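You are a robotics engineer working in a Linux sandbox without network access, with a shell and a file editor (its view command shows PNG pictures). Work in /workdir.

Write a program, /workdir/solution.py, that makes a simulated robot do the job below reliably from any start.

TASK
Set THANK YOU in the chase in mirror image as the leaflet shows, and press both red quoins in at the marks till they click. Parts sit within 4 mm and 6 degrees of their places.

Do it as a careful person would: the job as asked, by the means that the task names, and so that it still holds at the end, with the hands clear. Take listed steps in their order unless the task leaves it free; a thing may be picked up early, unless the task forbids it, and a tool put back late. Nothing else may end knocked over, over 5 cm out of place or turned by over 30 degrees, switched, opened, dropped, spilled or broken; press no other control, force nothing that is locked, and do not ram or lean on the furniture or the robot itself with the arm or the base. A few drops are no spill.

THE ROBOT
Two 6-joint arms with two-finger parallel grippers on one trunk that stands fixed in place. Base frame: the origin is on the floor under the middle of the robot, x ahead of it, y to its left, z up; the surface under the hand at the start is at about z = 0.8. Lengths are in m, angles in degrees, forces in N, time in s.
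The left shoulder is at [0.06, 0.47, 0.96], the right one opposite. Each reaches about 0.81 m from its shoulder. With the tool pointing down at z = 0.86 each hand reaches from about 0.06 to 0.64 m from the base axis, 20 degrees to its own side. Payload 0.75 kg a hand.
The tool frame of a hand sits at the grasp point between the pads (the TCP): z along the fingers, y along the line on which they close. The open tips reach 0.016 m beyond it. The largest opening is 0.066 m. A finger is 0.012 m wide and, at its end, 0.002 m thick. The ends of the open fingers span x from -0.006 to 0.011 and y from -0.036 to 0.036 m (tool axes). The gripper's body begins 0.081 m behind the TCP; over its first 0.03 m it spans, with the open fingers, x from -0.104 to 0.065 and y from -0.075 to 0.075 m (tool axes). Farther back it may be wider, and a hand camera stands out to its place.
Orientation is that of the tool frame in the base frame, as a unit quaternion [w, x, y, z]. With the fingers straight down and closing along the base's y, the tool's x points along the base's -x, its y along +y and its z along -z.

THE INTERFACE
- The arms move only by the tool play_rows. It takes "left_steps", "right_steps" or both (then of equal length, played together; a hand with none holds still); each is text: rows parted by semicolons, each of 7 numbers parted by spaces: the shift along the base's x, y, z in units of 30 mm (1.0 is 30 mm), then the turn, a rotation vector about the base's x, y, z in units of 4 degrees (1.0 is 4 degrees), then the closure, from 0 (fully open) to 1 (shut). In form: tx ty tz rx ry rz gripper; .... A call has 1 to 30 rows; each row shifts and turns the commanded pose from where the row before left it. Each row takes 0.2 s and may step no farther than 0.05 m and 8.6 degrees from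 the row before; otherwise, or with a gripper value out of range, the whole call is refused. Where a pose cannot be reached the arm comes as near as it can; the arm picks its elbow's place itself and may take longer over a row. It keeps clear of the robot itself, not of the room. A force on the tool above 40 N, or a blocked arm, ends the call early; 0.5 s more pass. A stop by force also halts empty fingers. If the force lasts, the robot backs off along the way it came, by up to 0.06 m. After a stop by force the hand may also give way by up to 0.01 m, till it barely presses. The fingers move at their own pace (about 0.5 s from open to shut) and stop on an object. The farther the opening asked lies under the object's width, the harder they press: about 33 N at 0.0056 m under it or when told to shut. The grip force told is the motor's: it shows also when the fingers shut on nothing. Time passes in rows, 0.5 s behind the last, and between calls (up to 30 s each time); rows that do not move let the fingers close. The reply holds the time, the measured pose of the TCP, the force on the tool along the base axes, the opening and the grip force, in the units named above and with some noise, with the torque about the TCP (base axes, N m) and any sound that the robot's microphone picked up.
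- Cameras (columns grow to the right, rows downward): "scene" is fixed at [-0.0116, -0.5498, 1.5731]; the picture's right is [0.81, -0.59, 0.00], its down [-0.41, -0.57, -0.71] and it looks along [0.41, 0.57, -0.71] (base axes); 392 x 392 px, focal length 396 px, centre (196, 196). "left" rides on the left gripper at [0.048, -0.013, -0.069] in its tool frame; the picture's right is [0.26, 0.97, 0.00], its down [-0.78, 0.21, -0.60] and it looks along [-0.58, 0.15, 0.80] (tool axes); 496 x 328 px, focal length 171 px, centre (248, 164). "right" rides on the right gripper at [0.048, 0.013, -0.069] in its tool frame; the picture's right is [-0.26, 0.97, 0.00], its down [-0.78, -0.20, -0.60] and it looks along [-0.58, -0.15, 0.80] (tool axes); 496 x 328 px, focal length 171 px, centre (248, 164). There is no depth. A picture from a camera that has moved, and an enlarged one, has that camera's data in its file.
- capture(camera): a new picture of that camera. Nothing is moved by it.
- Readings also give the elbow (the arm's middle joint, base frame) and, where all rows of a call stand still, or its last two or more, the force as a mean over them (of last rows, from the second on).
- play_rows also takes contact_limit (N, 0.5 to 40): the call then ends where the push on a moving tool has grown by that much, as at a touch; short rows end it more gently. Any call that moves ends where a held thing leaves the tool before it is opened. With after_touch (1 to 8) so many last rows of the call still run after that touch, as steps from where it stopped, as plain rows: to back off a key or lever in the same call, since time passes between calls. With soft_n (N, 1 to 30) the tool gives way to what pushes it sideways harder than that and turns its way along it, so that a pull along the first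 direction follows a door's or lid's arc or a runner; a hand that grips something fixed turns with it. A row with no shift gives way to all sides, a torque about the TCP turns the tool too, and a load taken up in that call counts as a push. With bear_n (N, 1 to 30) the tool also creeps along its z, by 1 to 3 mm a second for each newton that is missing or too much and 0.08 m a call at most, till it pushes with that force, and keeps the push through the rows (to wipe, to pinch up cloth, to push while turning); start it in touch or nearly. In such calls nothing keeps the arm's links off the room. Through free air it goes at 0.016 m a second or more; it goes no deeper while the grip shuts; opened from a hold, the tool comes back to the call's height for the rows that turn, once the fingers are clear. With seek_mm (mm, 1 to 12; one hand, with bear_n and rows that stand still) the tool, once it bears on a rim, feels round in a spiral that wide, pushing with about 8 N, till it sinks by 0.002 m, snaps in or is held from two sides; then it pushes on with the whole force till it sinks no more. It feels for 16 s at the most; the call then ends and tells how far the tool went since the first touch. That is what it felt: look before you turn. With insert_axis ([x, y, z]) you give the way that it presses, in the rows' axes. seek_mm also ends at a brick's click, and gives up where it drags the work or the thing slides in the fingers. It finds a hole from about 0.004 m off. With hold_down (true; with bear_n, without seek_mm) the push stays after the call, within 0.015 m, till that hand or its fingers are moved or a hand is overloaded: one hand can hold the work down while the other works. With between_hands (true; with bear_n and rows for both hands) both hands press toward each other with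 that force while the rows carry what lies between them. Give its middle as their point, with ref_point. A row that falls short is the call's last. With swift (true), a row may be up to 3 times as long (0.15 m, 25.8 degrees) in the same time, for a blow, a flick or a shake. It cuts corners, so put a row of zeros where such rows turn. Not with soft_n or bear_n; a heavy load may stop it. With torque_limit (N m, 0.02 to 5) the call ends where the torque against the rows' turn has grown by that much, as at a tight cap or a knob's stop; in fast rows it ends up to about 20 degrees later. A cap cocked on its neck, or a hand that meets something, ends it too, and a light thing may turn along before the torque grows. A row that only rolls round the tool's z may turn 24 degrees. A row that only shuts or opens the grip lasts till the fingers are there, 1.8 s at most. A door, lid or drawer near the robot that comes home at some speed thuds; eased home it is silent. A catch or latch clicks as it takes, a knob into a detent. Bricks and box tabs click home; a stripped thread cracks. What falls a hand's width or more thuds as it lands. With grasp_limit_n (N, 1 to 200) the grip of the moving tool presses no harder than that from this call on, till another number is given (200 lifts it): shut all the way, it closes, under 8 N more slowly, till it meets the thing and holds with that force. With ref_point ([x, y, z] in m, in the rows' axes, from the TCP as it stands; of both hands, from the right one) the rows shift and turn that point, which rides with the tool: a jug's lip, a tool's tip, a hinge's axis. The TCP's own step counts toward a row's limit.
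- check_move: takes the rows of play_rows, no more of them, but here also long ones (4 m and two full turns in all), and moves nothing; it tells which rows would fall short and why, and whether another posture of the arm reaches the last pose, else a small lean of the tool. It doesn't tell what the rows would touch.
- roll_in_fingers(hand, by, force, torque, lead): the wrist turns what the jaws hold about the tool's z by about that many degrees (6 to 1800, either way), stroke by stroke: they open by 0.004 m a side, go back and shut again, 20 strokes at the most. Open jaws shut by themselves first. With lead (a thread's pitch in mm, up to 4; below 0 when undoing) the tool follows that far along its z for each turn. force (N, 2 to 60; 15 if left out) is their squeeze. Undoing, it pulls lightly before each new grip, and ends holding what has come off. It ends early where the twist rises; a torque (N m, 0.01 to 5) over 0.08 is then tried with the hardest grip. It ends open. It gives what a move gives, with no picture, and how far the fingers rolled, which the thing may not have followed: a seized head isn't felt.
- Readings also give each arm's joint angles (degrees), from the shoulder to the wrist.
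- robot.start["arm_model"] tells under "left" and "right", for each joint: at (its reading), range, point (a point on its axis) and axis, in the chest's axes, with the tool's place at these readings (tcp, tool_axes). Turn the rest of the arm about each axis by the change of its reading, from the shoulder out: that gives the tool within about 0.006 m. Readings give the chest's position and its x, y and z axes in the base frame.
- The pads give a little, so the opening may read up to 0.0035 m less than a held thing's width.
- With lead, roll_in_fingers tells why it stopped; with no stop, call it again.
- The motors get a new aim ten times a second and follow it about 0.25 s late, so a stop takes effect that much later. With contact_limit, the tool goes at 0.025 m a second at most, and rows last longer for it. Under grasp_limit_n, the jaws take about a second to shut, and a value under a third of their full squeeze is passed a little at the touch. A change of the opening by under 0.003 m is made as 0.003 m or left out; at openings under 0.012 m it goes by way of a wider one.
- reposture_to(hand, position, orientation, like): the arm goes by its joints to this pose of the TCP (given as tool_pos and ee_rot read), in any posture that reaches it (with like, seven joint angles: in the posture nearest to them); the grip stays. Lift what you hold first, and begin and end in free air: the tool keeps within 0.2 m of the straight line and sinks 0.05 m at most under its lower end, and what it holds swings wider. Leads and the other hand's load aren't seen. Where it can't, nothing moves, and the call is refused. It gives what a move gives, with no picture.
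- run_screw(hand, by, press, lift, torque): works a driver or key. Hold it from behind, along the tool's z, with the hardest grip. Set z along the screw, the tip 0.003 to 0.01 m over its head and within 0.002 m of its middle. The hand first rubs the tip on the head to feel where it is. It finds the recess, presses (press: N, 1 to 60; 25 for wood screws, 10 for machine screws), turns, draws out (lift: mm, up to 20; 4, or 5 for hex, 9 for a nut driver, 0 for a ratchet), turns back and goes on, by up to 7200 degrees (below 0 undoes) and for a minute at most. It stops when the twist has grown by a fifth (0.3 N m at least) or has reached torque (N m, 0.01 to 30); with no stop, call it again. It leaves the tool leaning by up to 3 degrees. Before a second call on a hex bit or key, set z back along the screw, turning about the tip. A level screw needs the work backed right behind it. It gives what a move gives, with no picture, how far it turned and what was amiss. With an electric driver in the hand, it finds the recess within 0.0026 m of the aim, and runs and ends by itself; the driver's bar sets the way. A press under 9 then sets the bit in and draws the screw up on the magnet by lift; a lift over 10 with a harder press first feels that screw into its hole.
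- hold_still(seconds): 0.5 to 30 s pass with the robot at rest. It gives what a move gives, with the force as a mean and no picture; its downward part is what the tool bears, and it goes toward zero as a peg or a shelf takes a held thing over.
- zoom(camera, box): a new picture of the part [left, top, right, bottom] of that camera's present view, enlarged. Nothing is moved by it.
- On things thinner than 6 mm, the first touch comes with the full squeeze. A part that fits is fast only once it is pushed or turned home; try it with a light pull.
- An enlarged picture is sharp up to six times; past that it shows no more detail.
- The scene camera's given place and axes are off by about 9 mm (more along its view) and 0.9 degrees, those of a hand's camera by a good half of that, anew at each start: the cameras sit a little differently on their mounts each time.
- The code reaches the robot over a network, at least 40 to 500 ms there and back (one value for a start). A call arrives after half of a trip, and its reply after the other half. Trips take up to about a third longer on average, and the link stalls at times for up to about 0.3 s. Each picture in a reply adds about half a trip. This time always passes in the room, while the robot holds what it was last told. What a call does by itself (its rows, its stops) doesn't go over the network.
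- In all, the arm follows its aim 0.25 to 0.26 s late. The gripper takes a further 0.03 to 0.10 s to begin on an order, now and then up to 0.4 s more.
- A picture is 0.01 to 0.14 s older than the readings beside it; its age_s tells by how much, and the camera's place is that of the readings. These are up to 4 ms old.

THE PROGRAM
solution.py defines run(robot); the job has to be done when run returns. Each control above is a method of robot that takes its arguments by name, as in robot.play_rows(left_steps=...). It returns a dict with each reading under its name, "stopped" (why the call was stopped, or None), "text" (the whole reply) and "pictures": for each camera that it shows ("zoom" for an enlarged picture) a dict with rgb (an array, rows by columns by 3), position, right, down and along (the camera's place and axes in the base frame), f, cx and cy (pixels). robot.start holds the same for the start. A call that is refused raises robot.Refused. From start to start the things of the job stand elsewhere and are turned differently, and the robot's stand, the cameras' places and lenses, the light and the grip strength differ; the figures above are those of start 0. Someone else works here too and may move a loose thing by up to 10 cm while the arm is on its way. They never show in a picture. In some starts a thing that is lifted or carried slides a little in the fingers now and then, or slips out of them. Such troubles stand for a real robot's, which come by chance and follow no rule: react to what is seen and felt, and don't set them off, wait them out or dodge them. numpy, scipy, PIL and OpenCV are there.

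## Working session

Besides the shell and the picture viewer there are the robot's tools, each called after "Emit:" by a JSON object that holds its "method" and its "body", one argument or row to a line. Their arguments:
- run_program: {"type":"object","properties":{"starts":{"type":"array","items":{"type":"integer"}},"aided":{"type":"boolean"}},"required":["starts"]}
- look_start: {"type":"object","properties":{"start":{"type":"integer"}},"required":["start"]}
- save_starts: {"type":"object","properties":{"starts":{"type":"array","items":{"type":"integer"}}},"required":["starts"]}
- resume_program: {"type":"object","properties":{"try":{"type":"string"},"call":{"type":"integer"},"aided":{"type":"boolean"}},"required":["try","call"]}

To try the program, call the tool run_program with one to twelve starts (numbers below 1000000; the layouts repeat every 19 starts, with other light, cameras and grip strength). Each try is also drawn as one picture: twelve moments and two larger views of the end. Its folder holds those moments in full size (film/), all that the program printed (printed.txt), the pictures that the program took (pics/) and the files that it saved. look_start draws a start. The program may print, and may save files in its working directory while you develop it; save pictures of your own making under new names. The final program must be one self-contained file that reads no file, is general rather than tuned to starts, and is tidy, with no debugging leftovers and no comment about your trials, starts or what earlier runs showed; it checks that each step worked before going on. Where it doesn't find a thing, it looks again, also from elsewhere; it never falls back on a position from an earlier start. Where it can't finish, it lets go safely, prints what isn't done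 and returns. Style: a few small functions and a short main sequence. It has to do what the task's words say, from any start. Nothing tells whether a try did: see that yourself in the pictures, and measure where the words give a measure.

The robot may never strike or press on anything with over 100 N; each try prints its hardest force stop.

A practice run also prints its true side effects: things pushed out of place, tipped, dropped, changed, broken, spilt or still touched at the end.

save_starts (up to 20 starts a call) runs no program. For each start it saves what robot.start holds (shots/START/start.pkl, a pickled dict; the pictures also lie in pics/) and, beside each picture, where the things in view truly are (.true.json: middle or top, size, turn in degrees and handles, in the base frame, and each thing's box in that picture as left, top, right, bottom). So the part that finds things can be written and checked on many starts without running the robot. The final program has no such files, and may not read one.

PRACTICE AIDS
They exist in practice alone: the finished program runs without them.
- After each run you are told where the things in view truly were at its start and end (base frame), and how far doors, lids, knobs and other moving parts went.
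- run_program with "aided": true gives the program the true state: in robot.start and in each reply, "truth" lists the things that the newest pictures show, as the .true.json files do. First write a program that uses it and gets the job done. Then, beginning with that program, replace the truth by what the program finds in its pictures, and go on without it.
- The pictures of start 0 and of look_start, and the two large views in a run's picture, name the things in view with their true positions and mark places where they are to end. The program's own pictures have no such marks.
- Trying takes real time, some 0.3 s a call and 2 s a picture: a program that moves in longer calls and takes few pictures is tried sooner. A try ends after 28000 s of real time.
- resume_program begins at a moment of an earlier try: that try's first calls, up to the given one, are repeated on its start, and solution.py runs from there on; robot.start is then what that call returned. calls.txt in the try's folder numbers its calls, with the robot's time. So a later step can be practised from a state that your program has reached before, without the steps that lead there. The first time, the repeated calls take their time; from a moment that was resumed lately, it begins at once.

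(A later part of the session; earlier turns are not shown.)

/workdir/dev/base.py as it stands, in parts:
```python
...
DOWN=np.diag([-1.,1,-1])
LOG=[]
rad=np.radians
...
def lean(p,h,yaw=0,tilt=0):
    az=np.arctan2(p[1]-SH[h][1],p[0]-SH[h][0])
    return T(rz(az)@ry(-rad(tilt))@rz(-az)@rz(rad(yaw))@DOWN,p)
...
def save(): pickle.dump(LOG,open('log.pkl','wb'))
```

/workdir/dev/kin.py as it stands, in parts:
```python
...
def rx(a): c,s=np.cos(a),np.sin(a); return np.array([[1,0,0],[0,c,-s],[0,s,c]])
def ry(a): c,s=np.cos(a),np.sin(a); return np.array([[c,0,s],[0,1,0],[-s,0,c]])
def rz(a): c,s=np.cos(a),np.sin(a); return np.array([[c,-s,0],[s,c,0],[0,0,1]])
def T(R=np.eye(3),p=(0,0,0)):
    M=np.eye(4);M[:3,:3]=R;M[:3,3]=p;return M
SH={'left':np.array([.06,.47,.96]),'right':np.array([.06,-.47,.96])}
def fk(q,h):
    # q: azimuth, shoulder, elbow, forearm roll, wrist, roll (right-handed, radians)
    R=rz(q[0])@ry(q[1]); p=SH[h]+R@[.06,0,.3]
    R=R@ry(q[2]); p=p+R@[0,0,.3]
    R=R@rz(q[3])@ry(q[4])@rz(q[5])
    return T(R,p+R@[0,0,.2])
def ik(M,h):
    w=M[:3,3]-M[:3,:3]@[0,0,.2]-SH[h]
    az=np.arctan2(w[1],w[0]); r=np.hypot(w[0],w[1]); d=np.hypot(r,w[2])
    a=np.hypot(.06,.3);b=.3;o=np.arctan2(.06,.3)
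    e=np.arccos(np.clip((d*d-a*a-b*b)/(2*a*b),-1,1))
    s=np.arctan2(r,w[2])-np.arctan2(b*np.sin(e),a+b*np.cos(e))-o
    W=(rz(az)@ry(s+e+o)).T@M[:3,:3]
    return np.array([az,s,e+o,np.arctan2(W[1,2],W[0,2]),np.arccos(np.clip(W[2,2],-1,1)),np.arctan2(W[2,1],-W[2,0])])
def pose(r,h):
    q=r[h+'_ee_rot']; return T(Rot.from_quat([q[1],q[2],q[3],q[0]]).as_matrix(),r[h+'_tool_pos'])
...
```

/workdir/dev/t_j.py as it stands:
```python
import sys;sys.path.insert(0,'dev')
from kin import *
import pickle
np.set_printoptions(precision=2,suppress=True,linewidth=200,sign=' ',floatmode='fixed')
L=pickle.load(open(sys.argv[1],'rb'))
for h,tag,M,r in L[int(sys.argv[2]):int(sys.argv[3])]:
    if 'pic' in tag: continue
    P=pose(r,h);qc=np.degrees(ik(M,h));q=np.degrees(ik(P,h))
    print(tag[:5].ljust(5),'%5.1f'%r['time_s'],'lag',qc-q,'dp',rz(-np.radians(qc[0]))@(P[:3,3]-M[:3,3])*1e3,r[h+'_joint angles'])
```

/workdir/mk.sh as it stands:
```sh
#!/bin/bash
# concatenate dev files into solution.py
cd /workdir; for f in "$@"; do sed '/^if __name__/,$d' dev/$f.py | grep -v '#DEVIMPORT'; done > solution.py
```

```bash
cd /workdir && python3 dev/t_j.py runs/010_start2/log.pkl 1 200
```

```text
go      4.7 lag [-0.05  0.48 -1.08 -0.07 -0.13 -0.15] dp [-5.03  0.71 -1.20] [45.7, 35.4, 0.0, 68.4, 0.0, 77.0, 45.6]
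up      5.9 lag [-0.07 -0.99 -0.93 -0.06  0.38 -0.18] dp [ -3.34   0.87 -13.70] [45.7, 35.5, 0.0, 64.8, 0.0, 81.2, 45.6]
down    7.5 lag [-0.05  0.37 -0.43 -0.08 -0.02 -0.14] dp [-1.71  0.68  1.10] [45.7, 35.5, 0.0, 67.8, 0.0, 76.8, 45.6]
up      8.7 lag [-0.06 -0.94 -0.94 -0.06  0.34 -0.16] dp [ -3.48   0.73 -13.30] [45.7, 35.5, 0.0, 64.8, 0.0, 81.2, 45.6]
down   10.2 lag [-0.03  0.36 -0.21 -0.08 -0.07 -0.13] dp [-0.86  0.55  2.20] [45.7, 35.5, 0.0, 67.6, 0.0, 76.9, 45.6]
up     11.5 lag [-0.05 -0.88 -0.97 -0.07  0.47 -0.15] dp [ -3.12   0.66 -12.90] [45.7, 35.5, 0.0, 64.7, 0.0, 81.3, 45.6]
down   13.1 lag [-0.02  0.42 -0.26 -0.09  0.08 -0.12] dp [-0.50  0.49  2.50] [45.7, 35.5, 0.0, 67.5, 0.0, 76.8, 45.6]
up     14.2 lag [-0.04 -0.92 -0.72 -0.07  0.27 -0.15] dp [ -2.77   0.60 -12.00] [45.7, 35.5, 0.0, 64.6, 0.0, 81.3, 45.6]
down   15.8 lag [-0.08  0.39 -0.79  0.00  0.24 -0.20] dp [-2.49  0.74 -0.50] [45.7, 35.5, 0.0, 68.1, 0.0, 76.6, 45.6]
up     17.0 lag [-0.04 -0.84 -0.93 -0.07  0.39 -0.15] dp [ -3.19   0.59 -12.30] [45.7, 35.4, 0.0, 64.7, 0.0, 81.3, 45.6]
down   18.5 lag [-0.03  0.39 -0.38 -0.08  0.07 -0.12] dp [-1.14  0.55  1.60] [45.7, 35.5, 0.0, 67.7, 0.0, 76.8, 45.6]
up     19.7 lag [-0.03 -0.88 -1.13 -0.06  0.47 -0.14] dp [ -3.83   0.51 -13.70] [45.7, 35.4, 0.0, 64.9, 0.0, 81.2, 45.6]
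down   21.3 lag [-0.03  0.26  0.06 -0.09 -0.07 -0.13] dp [ 0.28  0.57  2.60] [45.7, 35.7, 0.0, 67.2, 0.0, 77.0, 45.6]
rad    22.1 lag [-0.01  0.26 -0.31 -0.08  0.12 -0.11] dp [-0.73  0.42  0.80] [45.7, 35.7, 0.0, 67.5, 0.0, 76.7, 45.6]
rad    22.8 lag [-0.01  0.33 -0.47 -0.08  0.22 -0.10] dp [-1.10  0.35  0.60] [45.8, 35.7, 0.0, 67.6, 0.0, 76.7, 45.6]
rad    23.6 lag [-0.01  0.39 -0.61 -0.08  0.30 -0.10] dp [-1.40  0.35  0.40] [45.8, 35.7, 0.0, 67.6, 0.0, 76.7, 45.6]
rad    24.4 lag [-0.01  0.48 -0.79 -0.08  0.39 -0.10] dp [-1.84  0.34  0.30] [45.8, 35.7, 0.0, 67.6, 0.0, 76.7, 45.6]
rad    25.1 lag [ 0.00  0.55 -0.96 -0.08  0.49 -0.09] dp [-2.21  0.27  0.10] [45.8, 35.7, 0.0, 67.6, 0.0, 76.7, 45.6]
rad    25.9 lag [-0.02  0.57 -1.01  0.00  0.44 -0.14] dp [-2.58  0.20  0.00] [45.8, 35.7, 0.0, 67.6, 0.0, 76.7, 45.6]
rad    26.7 lag [-0.02  0.63 -1.13  0.00  0.50 -0.14] dp [-2.88  0.20 -0.10] [45.8, 35.7, 0.0, 67.6, 0.0, 76.7, 45.6]
rad    27.4 lag [-0.03  0.68 -1.24  0.00  0.56 -0.14] dp [-3.11  0.27 -0.20] [45.8, 35.7, 0.0, 67.6, 0.0, 76.7, 45.6]
rad    28.2 lag [-0.03  0.74 -1.37  0.00  0.63 -0.14] dp [-3.41  0.27 -0.30] [45.8, 35.8, 0.0, 67.6, 0.0, 76.7, 45.6]
rad    29.0 lag [-0.02  0.79 -1.46  0.00  0.67 -0.14] dp [-3.64  0.20 -0.30] [45.8, 35.8, 0.0, 67.6, 0.0, 76.7, 45.6]
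rad    29.8 lag [-0.03  0.70 -1.60  0.00  0.73 -0.15] dp [-4.15  0.27 -1.80] [45.8, 36.0, 0.0, 67.5, 0.0, 76.7, 45.6]
rad    30.5 lag [-0.03  0.77 -1.71  0.00  0.78 -0.15] dp [-4.45  0.27 -1.80] [45.8, 36.0, 0.0, 67.5, 0.0, 76.7, 45.6]
rad    31.3 lag [-0.03  0.80 -1.67  0.00  0.71 -0.15] dp [-4.47  0.28 -1.30] [45.8, 36.0, 0.0, 67.4, 0.0, 76.8, 45.6]
rad    32.1 lag [-0.03  0.87 -1.79  0.00  0.76 -0.15] dp [-4.77  0.28 -1.30] [45.8, 36.0, 0.0, 67.3, 0.0, 76.8, 45.6]
rad    32.8 lag [-0.03  0.63 -1.35  0.00  0.56 -0.15] dp [-3.66  0.29 -1.20] [45.8, 36.3, 0.0, 66.9, 0.0, 77.0, 45.6]
rad    33.6 lag [-0.03  0.67 -1.42  0.00  0.59 -0.15] dp [-3.81  0.30 -1.20] [45.8, 36.3, 0.0, 66.8, 0.0, 77.0, 45.6]
rad    34.4 lag [-0.03  0.72 -1.50  0.00  0.61 -0.14] dp [-4.04  0.23 -1.10] [45.8, 36.3, 0.0, 66.8, 0.0, 77.1, 45.6]
rad    35.1 lag [-0.03  0.77 -1.59  0.00  0.65 -0.15] dp [-4.27  0.30 -1.10] [45.8, 36.3, 0.0, 66.8, 0.0, 77.1, 45.6]
rad    35.9 lag [-0.03  0.53 -1.20  0.00  0.51 -0.14] dp [-3.23  0.25 -1.30] [45.8, 36.6, 0.0, 66.4, 0.0, 77.2, 45.6]
rad    36.7 lag [-0.00  0.65 -1.41 -0.08  0.68 -0.10] dp [-3.46  0.32 -1.30] [45.8, 36.6, 0.0, 66.3, 0.0, 77.2, 45.6]
rad    37.5 lag [ 0.00  0.71 -1.49 -0.08  0.70 -0.09] dp [-3.69  0.25 -1.20] [45.8, 36.6, 0.0, 66.3, 0.0, 77.2, 45.6]
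rad    38.2 lag [-0.03  0.63 -1.42  0.00  0.63 -0.14] dp [-3.70  0.25 -1.50] [45.8, 36.7, 0.0, 66.2, 0.0, 77.2, 45.6]
rad    39.0 lag [-0.03  0.65 -1.40  0.00  0.58 -0.14] dp [-3.72  0.26 -1.20] [45.8, 36.8, 0.0, 66.0, 0.0, 77.4, 45.6]
rad    39.8 lag [-0.01  0.70 -1.50  0.00  0.64 -0.12] dp [-3.95  0.04 -1.30] [45.8, 36.8, 0.0, 66.0, 0.0, 77.4, 45.6]
tan    40.5 lag [ 0.03  0.69 -1.46  0.00  0.61 -0.08] dp [-3.88 -0.32 -1.20] [45.8, 36.8, 0.0, 65.9, 0.0, 77.4, 45.6]
tan    41.3 lag [ 0.07  0.61 -1.39  0.00  0.62 -0.05] dp [-3.59 -0.62 -1.60] [45.8, 36.9, 0.0, 65.9, 0.0, 77.4, 45.6]
tan    42.1 lag [ 0.09  0.56 -1.18  0.00  0.45 -0.02] dp [-3.24 -0.84 -0.90] [45.8, 36.9, 0.0, 65.7, 0.0, 77.5, 45.6]
tan    42.9 lag [ 0.12  0.56 -1.18  0.00  0.45  0.01] dp [-3.24 -1.14 -0.90] [45.8, 36.9, 0.0, 65.7, 0.0, 77.6, 45.6]
tan    43.6 lag [ 0.13  0.55 -1.15  0.00  0.44  0.02] dp [-3.18 -1.22 -0.90] [45.8, 36.9, 0.0, 65.7, 0.0, 77.6, 45.6]
tan    44.4 lag [ 0.17  0.54 -1.16  0.00  0.46  0.05] dp [-3.18 -1.52 -1.00] [45.8, 36.9, 0.0, 65.6, 0.0, 77.6, 45.6]
tan    45.2 lag [ 0.12  0.55 -1.17  0.00  0.46  0.01] dp [-3.19 -1.11 -1.00] [45.7, 36.9, 0.0, 65.6, 0.0, 77.6, 45.5]
tan    45.9 lag [ 0.16  0.55 -1.22  0.00  0.50  0.05] dp [-3.26 -1.48 -1.20] [45.7, 36.9, 0.0, 65.7, 0.0, 77.6, 45.5]
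tan    46.7 lag [ 0.20  0.55 -1.23  0.00  0.52  0.08] dp [-3.26 -1.78 -1.30] [45.7, 36.9, 0.0, 65.7, 0.0, 77.6, 45.5]
tan    47.5 lag [ 0.16  0.56 -1.27  0.00  0.55  0.04] dp [-3.34 -1.44 -1.40] [45.6, 36.9, 0.0, 65.7, 0.0, 77.6, 45.4]
tan    48.2 lag [ 0.11  0.54 -1.26  0.00  0.55 -0.01] dp [-3.28 -0.96 -1.50] [45.5, 37.0, 0.0, 65.7, 0.0, 77.5, 45.4]
tan    49.0 lag [ 0.15  0.55 -1.31  0.00  0.60  0.03] dp [-3.35 -1.33 -1.70] [45.5, 37.0, 0.0, 65.7, 0.0, 77.5, 45.4]
tan    49.8 lag [ 0.12  0.56 -1.35  0.00  0.63  0.01] dp [-3.43 -1.14 -1.80] [45.5, 37.0, 0.0, 65.7, 0.0, 77.5, 45.3]
tan    50.6 lag [ 0.15  0.54 -1.32  0.00  0.61  0.03] dp [-3.36 -1.36 -1.80] [45.5, 37.0, 0.0, 65.7, 0.0, 77.5, 45.3]
tan    51.3 lag [ 0.13  0.57 -1.34  0.00  0.61  0.01] dp [-3.44 -1.17 -1.70] [45.4, 37.0, 0.0, 65.7, 0.0, 77.5, 45.3]
tan    52.1 lag [ 0.12  0.55 -1.31  0.00  0.60  0.01] dp [-3.37 -1.11 -1.70] [45.4, 37.0, 0.0, 65.7, 0.0, 77.5, 45.2]
tan    52.9 lag [ 0.18  0.50 -1.24 -0.08  0.50  0.08] dp [-3.45 -1.34 -1.80] [45.4, 37.0, 0.0, 65.7, 0.0, 77.5, 45.2]
tan    53.6 lag [ 0.20  0.48 -1.21 -0.08  0.49  0.11] dp [-3.38 -1.56 -1.80] [45.4, 37.0, 0.0, 65.7, 0.0, 77.5, 45.2]
tan    54.4 lag [ 0.24  0.48 -1.23 -0.08  0.50  0.14] dp [-3.38 -1.86 -1.90] [45.4, 37.0, 0.0, 65.7, 0.0, 77.5, 45.2]
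tan    55.2 lag [ 0.22  0.47 -1.25 -0.08  0.54  0.13] dp [-3.39 -1.74 -2.10] [45.3, 37.0, 0.0, 65.7, 0.0, 77.5, 45.1]
tan    56.0 lag [ 0.25  0.47 -1.25 -0.08  0.54  0.16] dp [-3.39 -2.03 -2.10] [45.3, 37.0, 0.0, 65.7, 0.0, 77.5, 45.1]
tan    56.7 lag [ 0.24  0.47 -1.25 -0.08  0.54  0.14] dp [-3.40 -1.91 -2.10] [45.3, 37.0, 0.0, 65.7, 0.0, 77.6, 45.1]
tan    57.5 lag [ 0.25  0.47 -1.20 -0.08  0.48  0.15] dp [-3.33 -1.99 -1.80] [45.2, 37.0, 0.0, 65.7, 0.0, 77.6, 45.1]
tan    58.3 lag [ 0.28  0.47 -1.21 -0.08  0.50  0.19] dp [-3.34 -2.29 -1.90] [45.2, 37.0, 0.0, 65.7, 0.0, 77.6, 45.1]
z      59.1 lag [ 0.28  0.47 -1.15 -0.08  0.44  0.18] dp [-3.27 -2.22 -1.60] [45.2, 37.0, 0.0, 65.7, 0.0, 77.6, 45.1]
z      59.8 lag [ 0.24  0.43 -1.04  0.00  0.29  0.12] dp [-3.34 -2.15 -1.40] [45.2, 37.0, 0.0, 65.7, 0.0, 77.6, 45.1]
z      60.6 lag [ 0.24  0.44 -1.01  0.00  0.24  0.12] dp [-3.34 -2.15 -1.10] [45.2, 37.1, 0.0, 65.6, 0.0, 77.6, 45.1]
z      61.4 lag [ 0.20  0.44 -0.96  0.00  0.20  0.08] dp [-3.27 -1.80 -0.90] [45.2, 37.1, 0.0, 65.6, 0.0, 77.6, 45.0]
z      62.1 lag [ 0.20  0.45 -0.93  0.00  0.15  0.08] dp [-3.27 -1.80 -0.60] [45.2, 37.1, 0.0, 65.7, 0.0, 77.5, 45.0]
z      62.9 lag [ 0.19  0.48 -0.93  0.00  0.13  0.08] dp [-3.34 -1.73 -0.40] [45.2, 37.1, 0.0, 65.7, 0.0, 77.5, 45.0]
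z      63.7 lag [ 0.14  0.51 -1.00  0.00  0.33  0.03] dp [-2.91 -1.30 -0.50] [45.1, 37.1, 0.0, 65.7, 0.0, 77.4, 45.0]
z      64.4 lag [ 0.14  0.52 -0.98  0.00  0.30  0.03] dp [-2.91 -1.30 -0.30] [45.1, 37.1, 0.0, 65.7, 0.0, 77.4, 45.0]
z      65.2 lag [ 0.14  0.54 -0.99  0.00  0.28  0.02] dp [-2.98 -1.23 -0.10] [45.1, 37.1, 0.0, 65.7, 0.0, 77.4, 45.0]
z      66.0 lag [ 0.14  0.55 -0.97  0.00  0.27  0.02] dp [-2.98 -1.23 -0.00] [45.1, 37.1, 0.0, 65.7, 0.0, 77.4, 45.0]
z      66.8 lag [ 0.13  0.57 -0.98  0.00  0.25  0.01] dp [-3.06 -1.16  0.20] [45.1, 37.1, 0.0, 65.7, 0.0, 77.4, 45.0]
z      67.5 lag [ 0.13  0.55 -0.91  0.00  0.21  0.01] dp [-2.91 -1.16  0.30] [45.1, 37.1, 0.0, 65.7, 0.0, 77.4, 45.0]
z      68.3 lag [ 0.14  0.54 -0.86  0.00  0.16  0.02] dp [-2.84 -1.23  0.50] [45.1, 37.1, 0.0, 65.7, 0.0, 77.3, 45.0]
z      69.1 lag [ 0.17  0.59 -1.12 -0.08  0.44  0.07] dp [-2.98 -1.23 -0.30] [45.1, 37.2, 0.0, 66.0, 0.0, 77.0, 45.0]
z      69.8 lag [ 0.13  0.55 -1.02  0.00  0.31  0.01] dp [-3.06 -1.16 -0.20] [45.1, 37.2, 0.0, 66.0, 0.0, 77.0, 45.0]
z      70.6 lag [ 0.12  0.66 -1.22  0.00  0.56  0.01] dp [-2.98 -1.09 -0.20] [45.1, 37.2, 0.0, 66.0, 0.0, 76.9, 45.0]
z      71.4 lag [ 0.11  0.67 -1.27  0.00  0.60 -0.00] dp [-3.06 -1.02 -0.40] [45.1, 37.2, 0.0, 66.1, 0.0, 76.9, 45.0]
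z      72.1 lag [ 0.10  0.53 -0.99  0.00  0.30 -0.01] dp [-2.98 -0.95 -0.20] [45.1, 37.2, 0.0, 66.1, 0.0, 76.9, 45.0]
z      72.9 lag [ 0.10  0.55 -0.96  0.00  0.25 -0.01] dp [-2.98 -0.95  0.10] [45.1, 37.2, 0.0, 66.1, 0.0, 76.9, 45.0]
z      73.7 lag [ 0.10  0.56 -0.94  0.00  0.22 -0.01] dp [-2.98 -0.95  0.30] [45.1, 37.2, 0.0, 66.1, 0.0, 76.9, 45.0]
z      74.5 lag [ 0.10  0.66 -1.09  0.00  0.42 -0.01] dp [-2.84 -0.95  0.50] [45.1, 37.2, 0.0, 66.0, 0.0, 76.8, 45.0]
z      75.2 lag [ 0.12  0.70 -1.13  0.00  0.43  0.01] dp [-2.98 -1.09  0.60] [45.1, 37.2, 0.0, 66.1, 0.0, 76.7, 45.0]
z      76.0 lag [ 0.11  0.72 -1.15  0.00  0.43 -0.00] dp [-3.06 -1.02  0.70] [45.1, 37.2, 0.0, 66.1, 0.0, 76.7, 45.0]
z      76.8 lag [ 0.08  0.73 -1.13  0.00  0.40 -0.03] dp [-3.06 -0.74  0.90] [45.1, 37.2, 0.0, 66.1, 0.0, 76.7, 44.9]
zero   77.5 lag [ 0.08  0.73 -1.14  0.00  0.41 -0.03] dp [-3.06 -0.74  0.80] [45.1, 37.3, 0.0, 66.1, 0.0, 76.7, 44.9]
zero   78.3 lag [ 0.05  0.66 -1.04  0.08  0.30 -0.08] dp [-3.06 -0.74  0.70] [45.1, 37.3, 0.0, 66.1, 0.0, 76.7, 44.9]
zero   79.1 lag [ 0.08  0.52 -0.83  0.00  0.15 -0.03] dp [-2.77 -0.74  0.50] [45.1, 37.3, 0.0, 66.1, 0.0, 76.7, 44.9]
zero   79.8 lag [ 0.07  0.50 -0.82  0.00  0.15 -0.04] dp [-2.70 -0.67  0.40] [45.1, 37.3, 0.0, 66.1, 0.0, 76.7, 44.9]
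zero   80.6 lag [ 0.07  0.49 -0.83  0.00  0.17 -0.04] dp [-2.70 -0.67  0.30] [45.1, 37.3, 0.0, 66.1, 0.0, 76.7, 44.9]
zero   81.4 lag [ 0.07  0.49 -0.84  0.00  0.19 -0.04] dp [-2.70 -0.67  0.20] [45.1, 37.3, 0.0, 66.1, 0.0, 76.7, 44.9]
zero   82.2 lag [ 0.07  0.49 -0.84  0.00  0.19 -0.04] dp [-2.70 -0.67  0.20] [45.1, 37.3, 0.0, 66.1, 0.0, 76.7, 44.9]
zero   82.9 lag [ 0.07  0.48 -0.85  0.00  0.20 -0.04] dp [-2.70 -0.67  0.10] [45.1, 37.3, 0.0, 66.1, 0.0, 76.7, 44.9]
wait   84.0 lag [ 0.07  0.48 -0.86  0.00  0.22 -0.04] dp [-2.70 -0.67 -0.00] [45.1, 37.3, 0.0, 66.1, 0.0, 76.7, 44.9]
wait   85.1 lag [ 0.06  0.50 -0.93 -0.00  0.27 -0.06] dp [-2.84 -0.52 -0.20] [45.1, 37.4, 0.0, 66.1, 0.0, 76.7, 44.9]
wait   86.2 lag [ 0.06  0.49 -0.94 -0.00  0.29 -0.06] dp [-2.84 -0.52 -0.30] [45.1, 37.4, 0.0, 66.1, 0.0, 76.7, 44.9]
wait   87.2 lag [ 0.06  0.49 -0.95 -0.00  0.30 -0.06] dp [-2.84 -0.52 -0.40] [45.0, 37.4, 0.0, 66.1, 0.0, 76.7, 44.9]
wait   88.3 lag [ 0.06  0.48 -0.96 -0.00  0.32 -0.06] dp [-2.84 -0.52 -0.50] [45.0, 37.4, 0.0, 66.1, 0.0, 76.7, 44.9]
wait   89.4 lag [ 0.06  0.48 -0.97 -0.00  0.33 -0.06] dp [-2.84 -0.52 -0.60] [45.0, 37.4, 0.0, 66.1, 0.0, 76.7, 44.9]
wait   90.4 lag [ 0.06  0.47 -0.98 -0.00  0.35 -0.06] dp [-2.84 -0.52 -0.70] [45.0, 37.4, 0.0, 66.1, 0.0, 76.7, 44.9]
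wait   91.5 lag [ 0.05  0.48 -1.03 -0.00  0.39 -0.06] dp [-2.91 -0.45 -0.90] [45.0, 37.4, 0.0, 66.1, 0.0, 76.6, 44.9]
```

```bash
cd /workdir && cat > dev/e5.py <<'E'
def mount(h):
    s=1 if h=='left' else -1
    R=np.array([[.2557*s,-.7761,-.5765],[.9667,.2056*s,.1521*s],[0,-.5962,.8028]])
    return T(Rot.from_matrix(R).as_matrix(),[.048,-.013*s,-.0695])
def feasible(M,h):
    w=M[:3,3]-M[:3,:3]@[0,0,.2]-SH[h];q=np.degrees(ik(M,h))
    return .25<np.linalg.norm(w)<.585 and q[1]<66 and abs(q[5])<165 and 15<q[4]<120 and M[2,3]>.87 and abs(q[3])<100
def view(h,p,dist,psi,tilt,side=0):
    az=np.arctan2(p[1]-SH[h][1],p[0]-SH[h][0])
    for t in np.arange(tilt,60,4):
        R=rz(az)@ry(-rad(t))@rx(rad(side))@rz(rad(psi))@DOWN;C=T(R)@mount(h)
        M=T(R,p-C[:3,3]-C[:3,:3]@[0,-np.sin(.3),np.cos(.3)]*dist)
        if feasible(M,h): return M
class B(Arm):
    def to(s,M,g=None,tag=''):
        if g is not None: s.g=g
        q0=ik(s.cmd,s.h);q1=ik(M,s.h);rows=[]
        n=int(max(np.abs(q1-q0).max()/rad(7),np.linalg.norm(M[:3,3]-s.cmd[:3,3])/.04))+1
        for f in [*(np.arange(1,n+1)/n),1]:
            N=fk(q0+(q1-q0)*f,s.h);d=N[:3,3]-s.cmd[:3,3];w=Rot.from_matrix(N[:3,:3]@s.cmd[:3,:3].T).as_rotvec(degrees=True)
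            k=int(max(np.linalg.norm(d)/.049,np.linalg.norm(w)/8.5))+1
            rows+=[' '.join('%.5f'%v for v in [*(d/k/0.03),*(w/k/4),s.g])]*k;s.cmd=N
        for i in range(0,len(rows),30):
            s.r=s.robot.play_rows(**{s.h+'_steps':';'.join(rows[i:i+30])})
            if s.r['stopped'] or any('reach' in k for k in s.r): print('stop',s.h,tag,s.r['stopped'],[k for k in s.r if 'reach' in k]);s.cmd=pose(s.r,s.h)
    def pic(s,box=None,tag='',cam=None):
        cam=cam or s.h
        r=s.robot.capture(camera=cam) if box is None else s.robot.zoom(camera=cam,box=box)
        p=r['pictures'][cam if box is None else 'zoom']
        LOG.append(dict(h=s.h,tag=tag,cmd=s.cmd.copy(),r={k:v for k,v in s.r.items() if k not in('pictures','truth')},pr={k:v for k,v in r.items() if k not in('pictures',)},pic=p))
        return r
def things(tr): return tr['things'] if isinstance(tr,dict) else tr
def run(robot):
    t0=time.time()
    c=np.array([t for t in things(robot.start['truth']) if 'chase' in t['name']][0]['centre'])
    A={h:B(robot,h) for h in SH}
    park={h:lean([.3,.42*s,1.05],h) for h,s in (('left',1),('right',-1))}
    for h in A: A[h].to(park[h])
    A['left'].pic(cam='scene',tag='scene')
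    for h,s in (('left',1),('right',-1)):
        a=A[h];m=c+[0,.31*s,0]
        for p,d,psi,t,side,tag,g in [(m,.30,0,-12,0,'survey',0),(m+[0,.09,0],.22,0,0,0,'survey',1),(m-[0,.09,0],.22,0,0,0,'survey',1),
              (c,.26,0,0,0,'chase',1),(c,.22,70,10,0,'chase',1),(c,.24,150,20,0,'chase',1),(m,.26,120,10,0,'survey',1),(m,.26,-120,10,0,'survey',1),(c,.22,-150,30,0,'chase',1),(c,.22,-80,10,20,'chase',1)]:
            M=view(h,p,d,psi,t,side)
            if M is None: print('none',h,tag,psi);continue
            a.to(M,g,tag);a.pic(tag=tag)
            if d==.30: a.pic([100,10,396,206],tag='surveyzoom');a.pic([148,140,348,272],tag='fingers')
        a.to(park[h])
    print('real',time.time()-t0)
    save()
E
./mk.sh kin base e5
```

```text
(no output)
```

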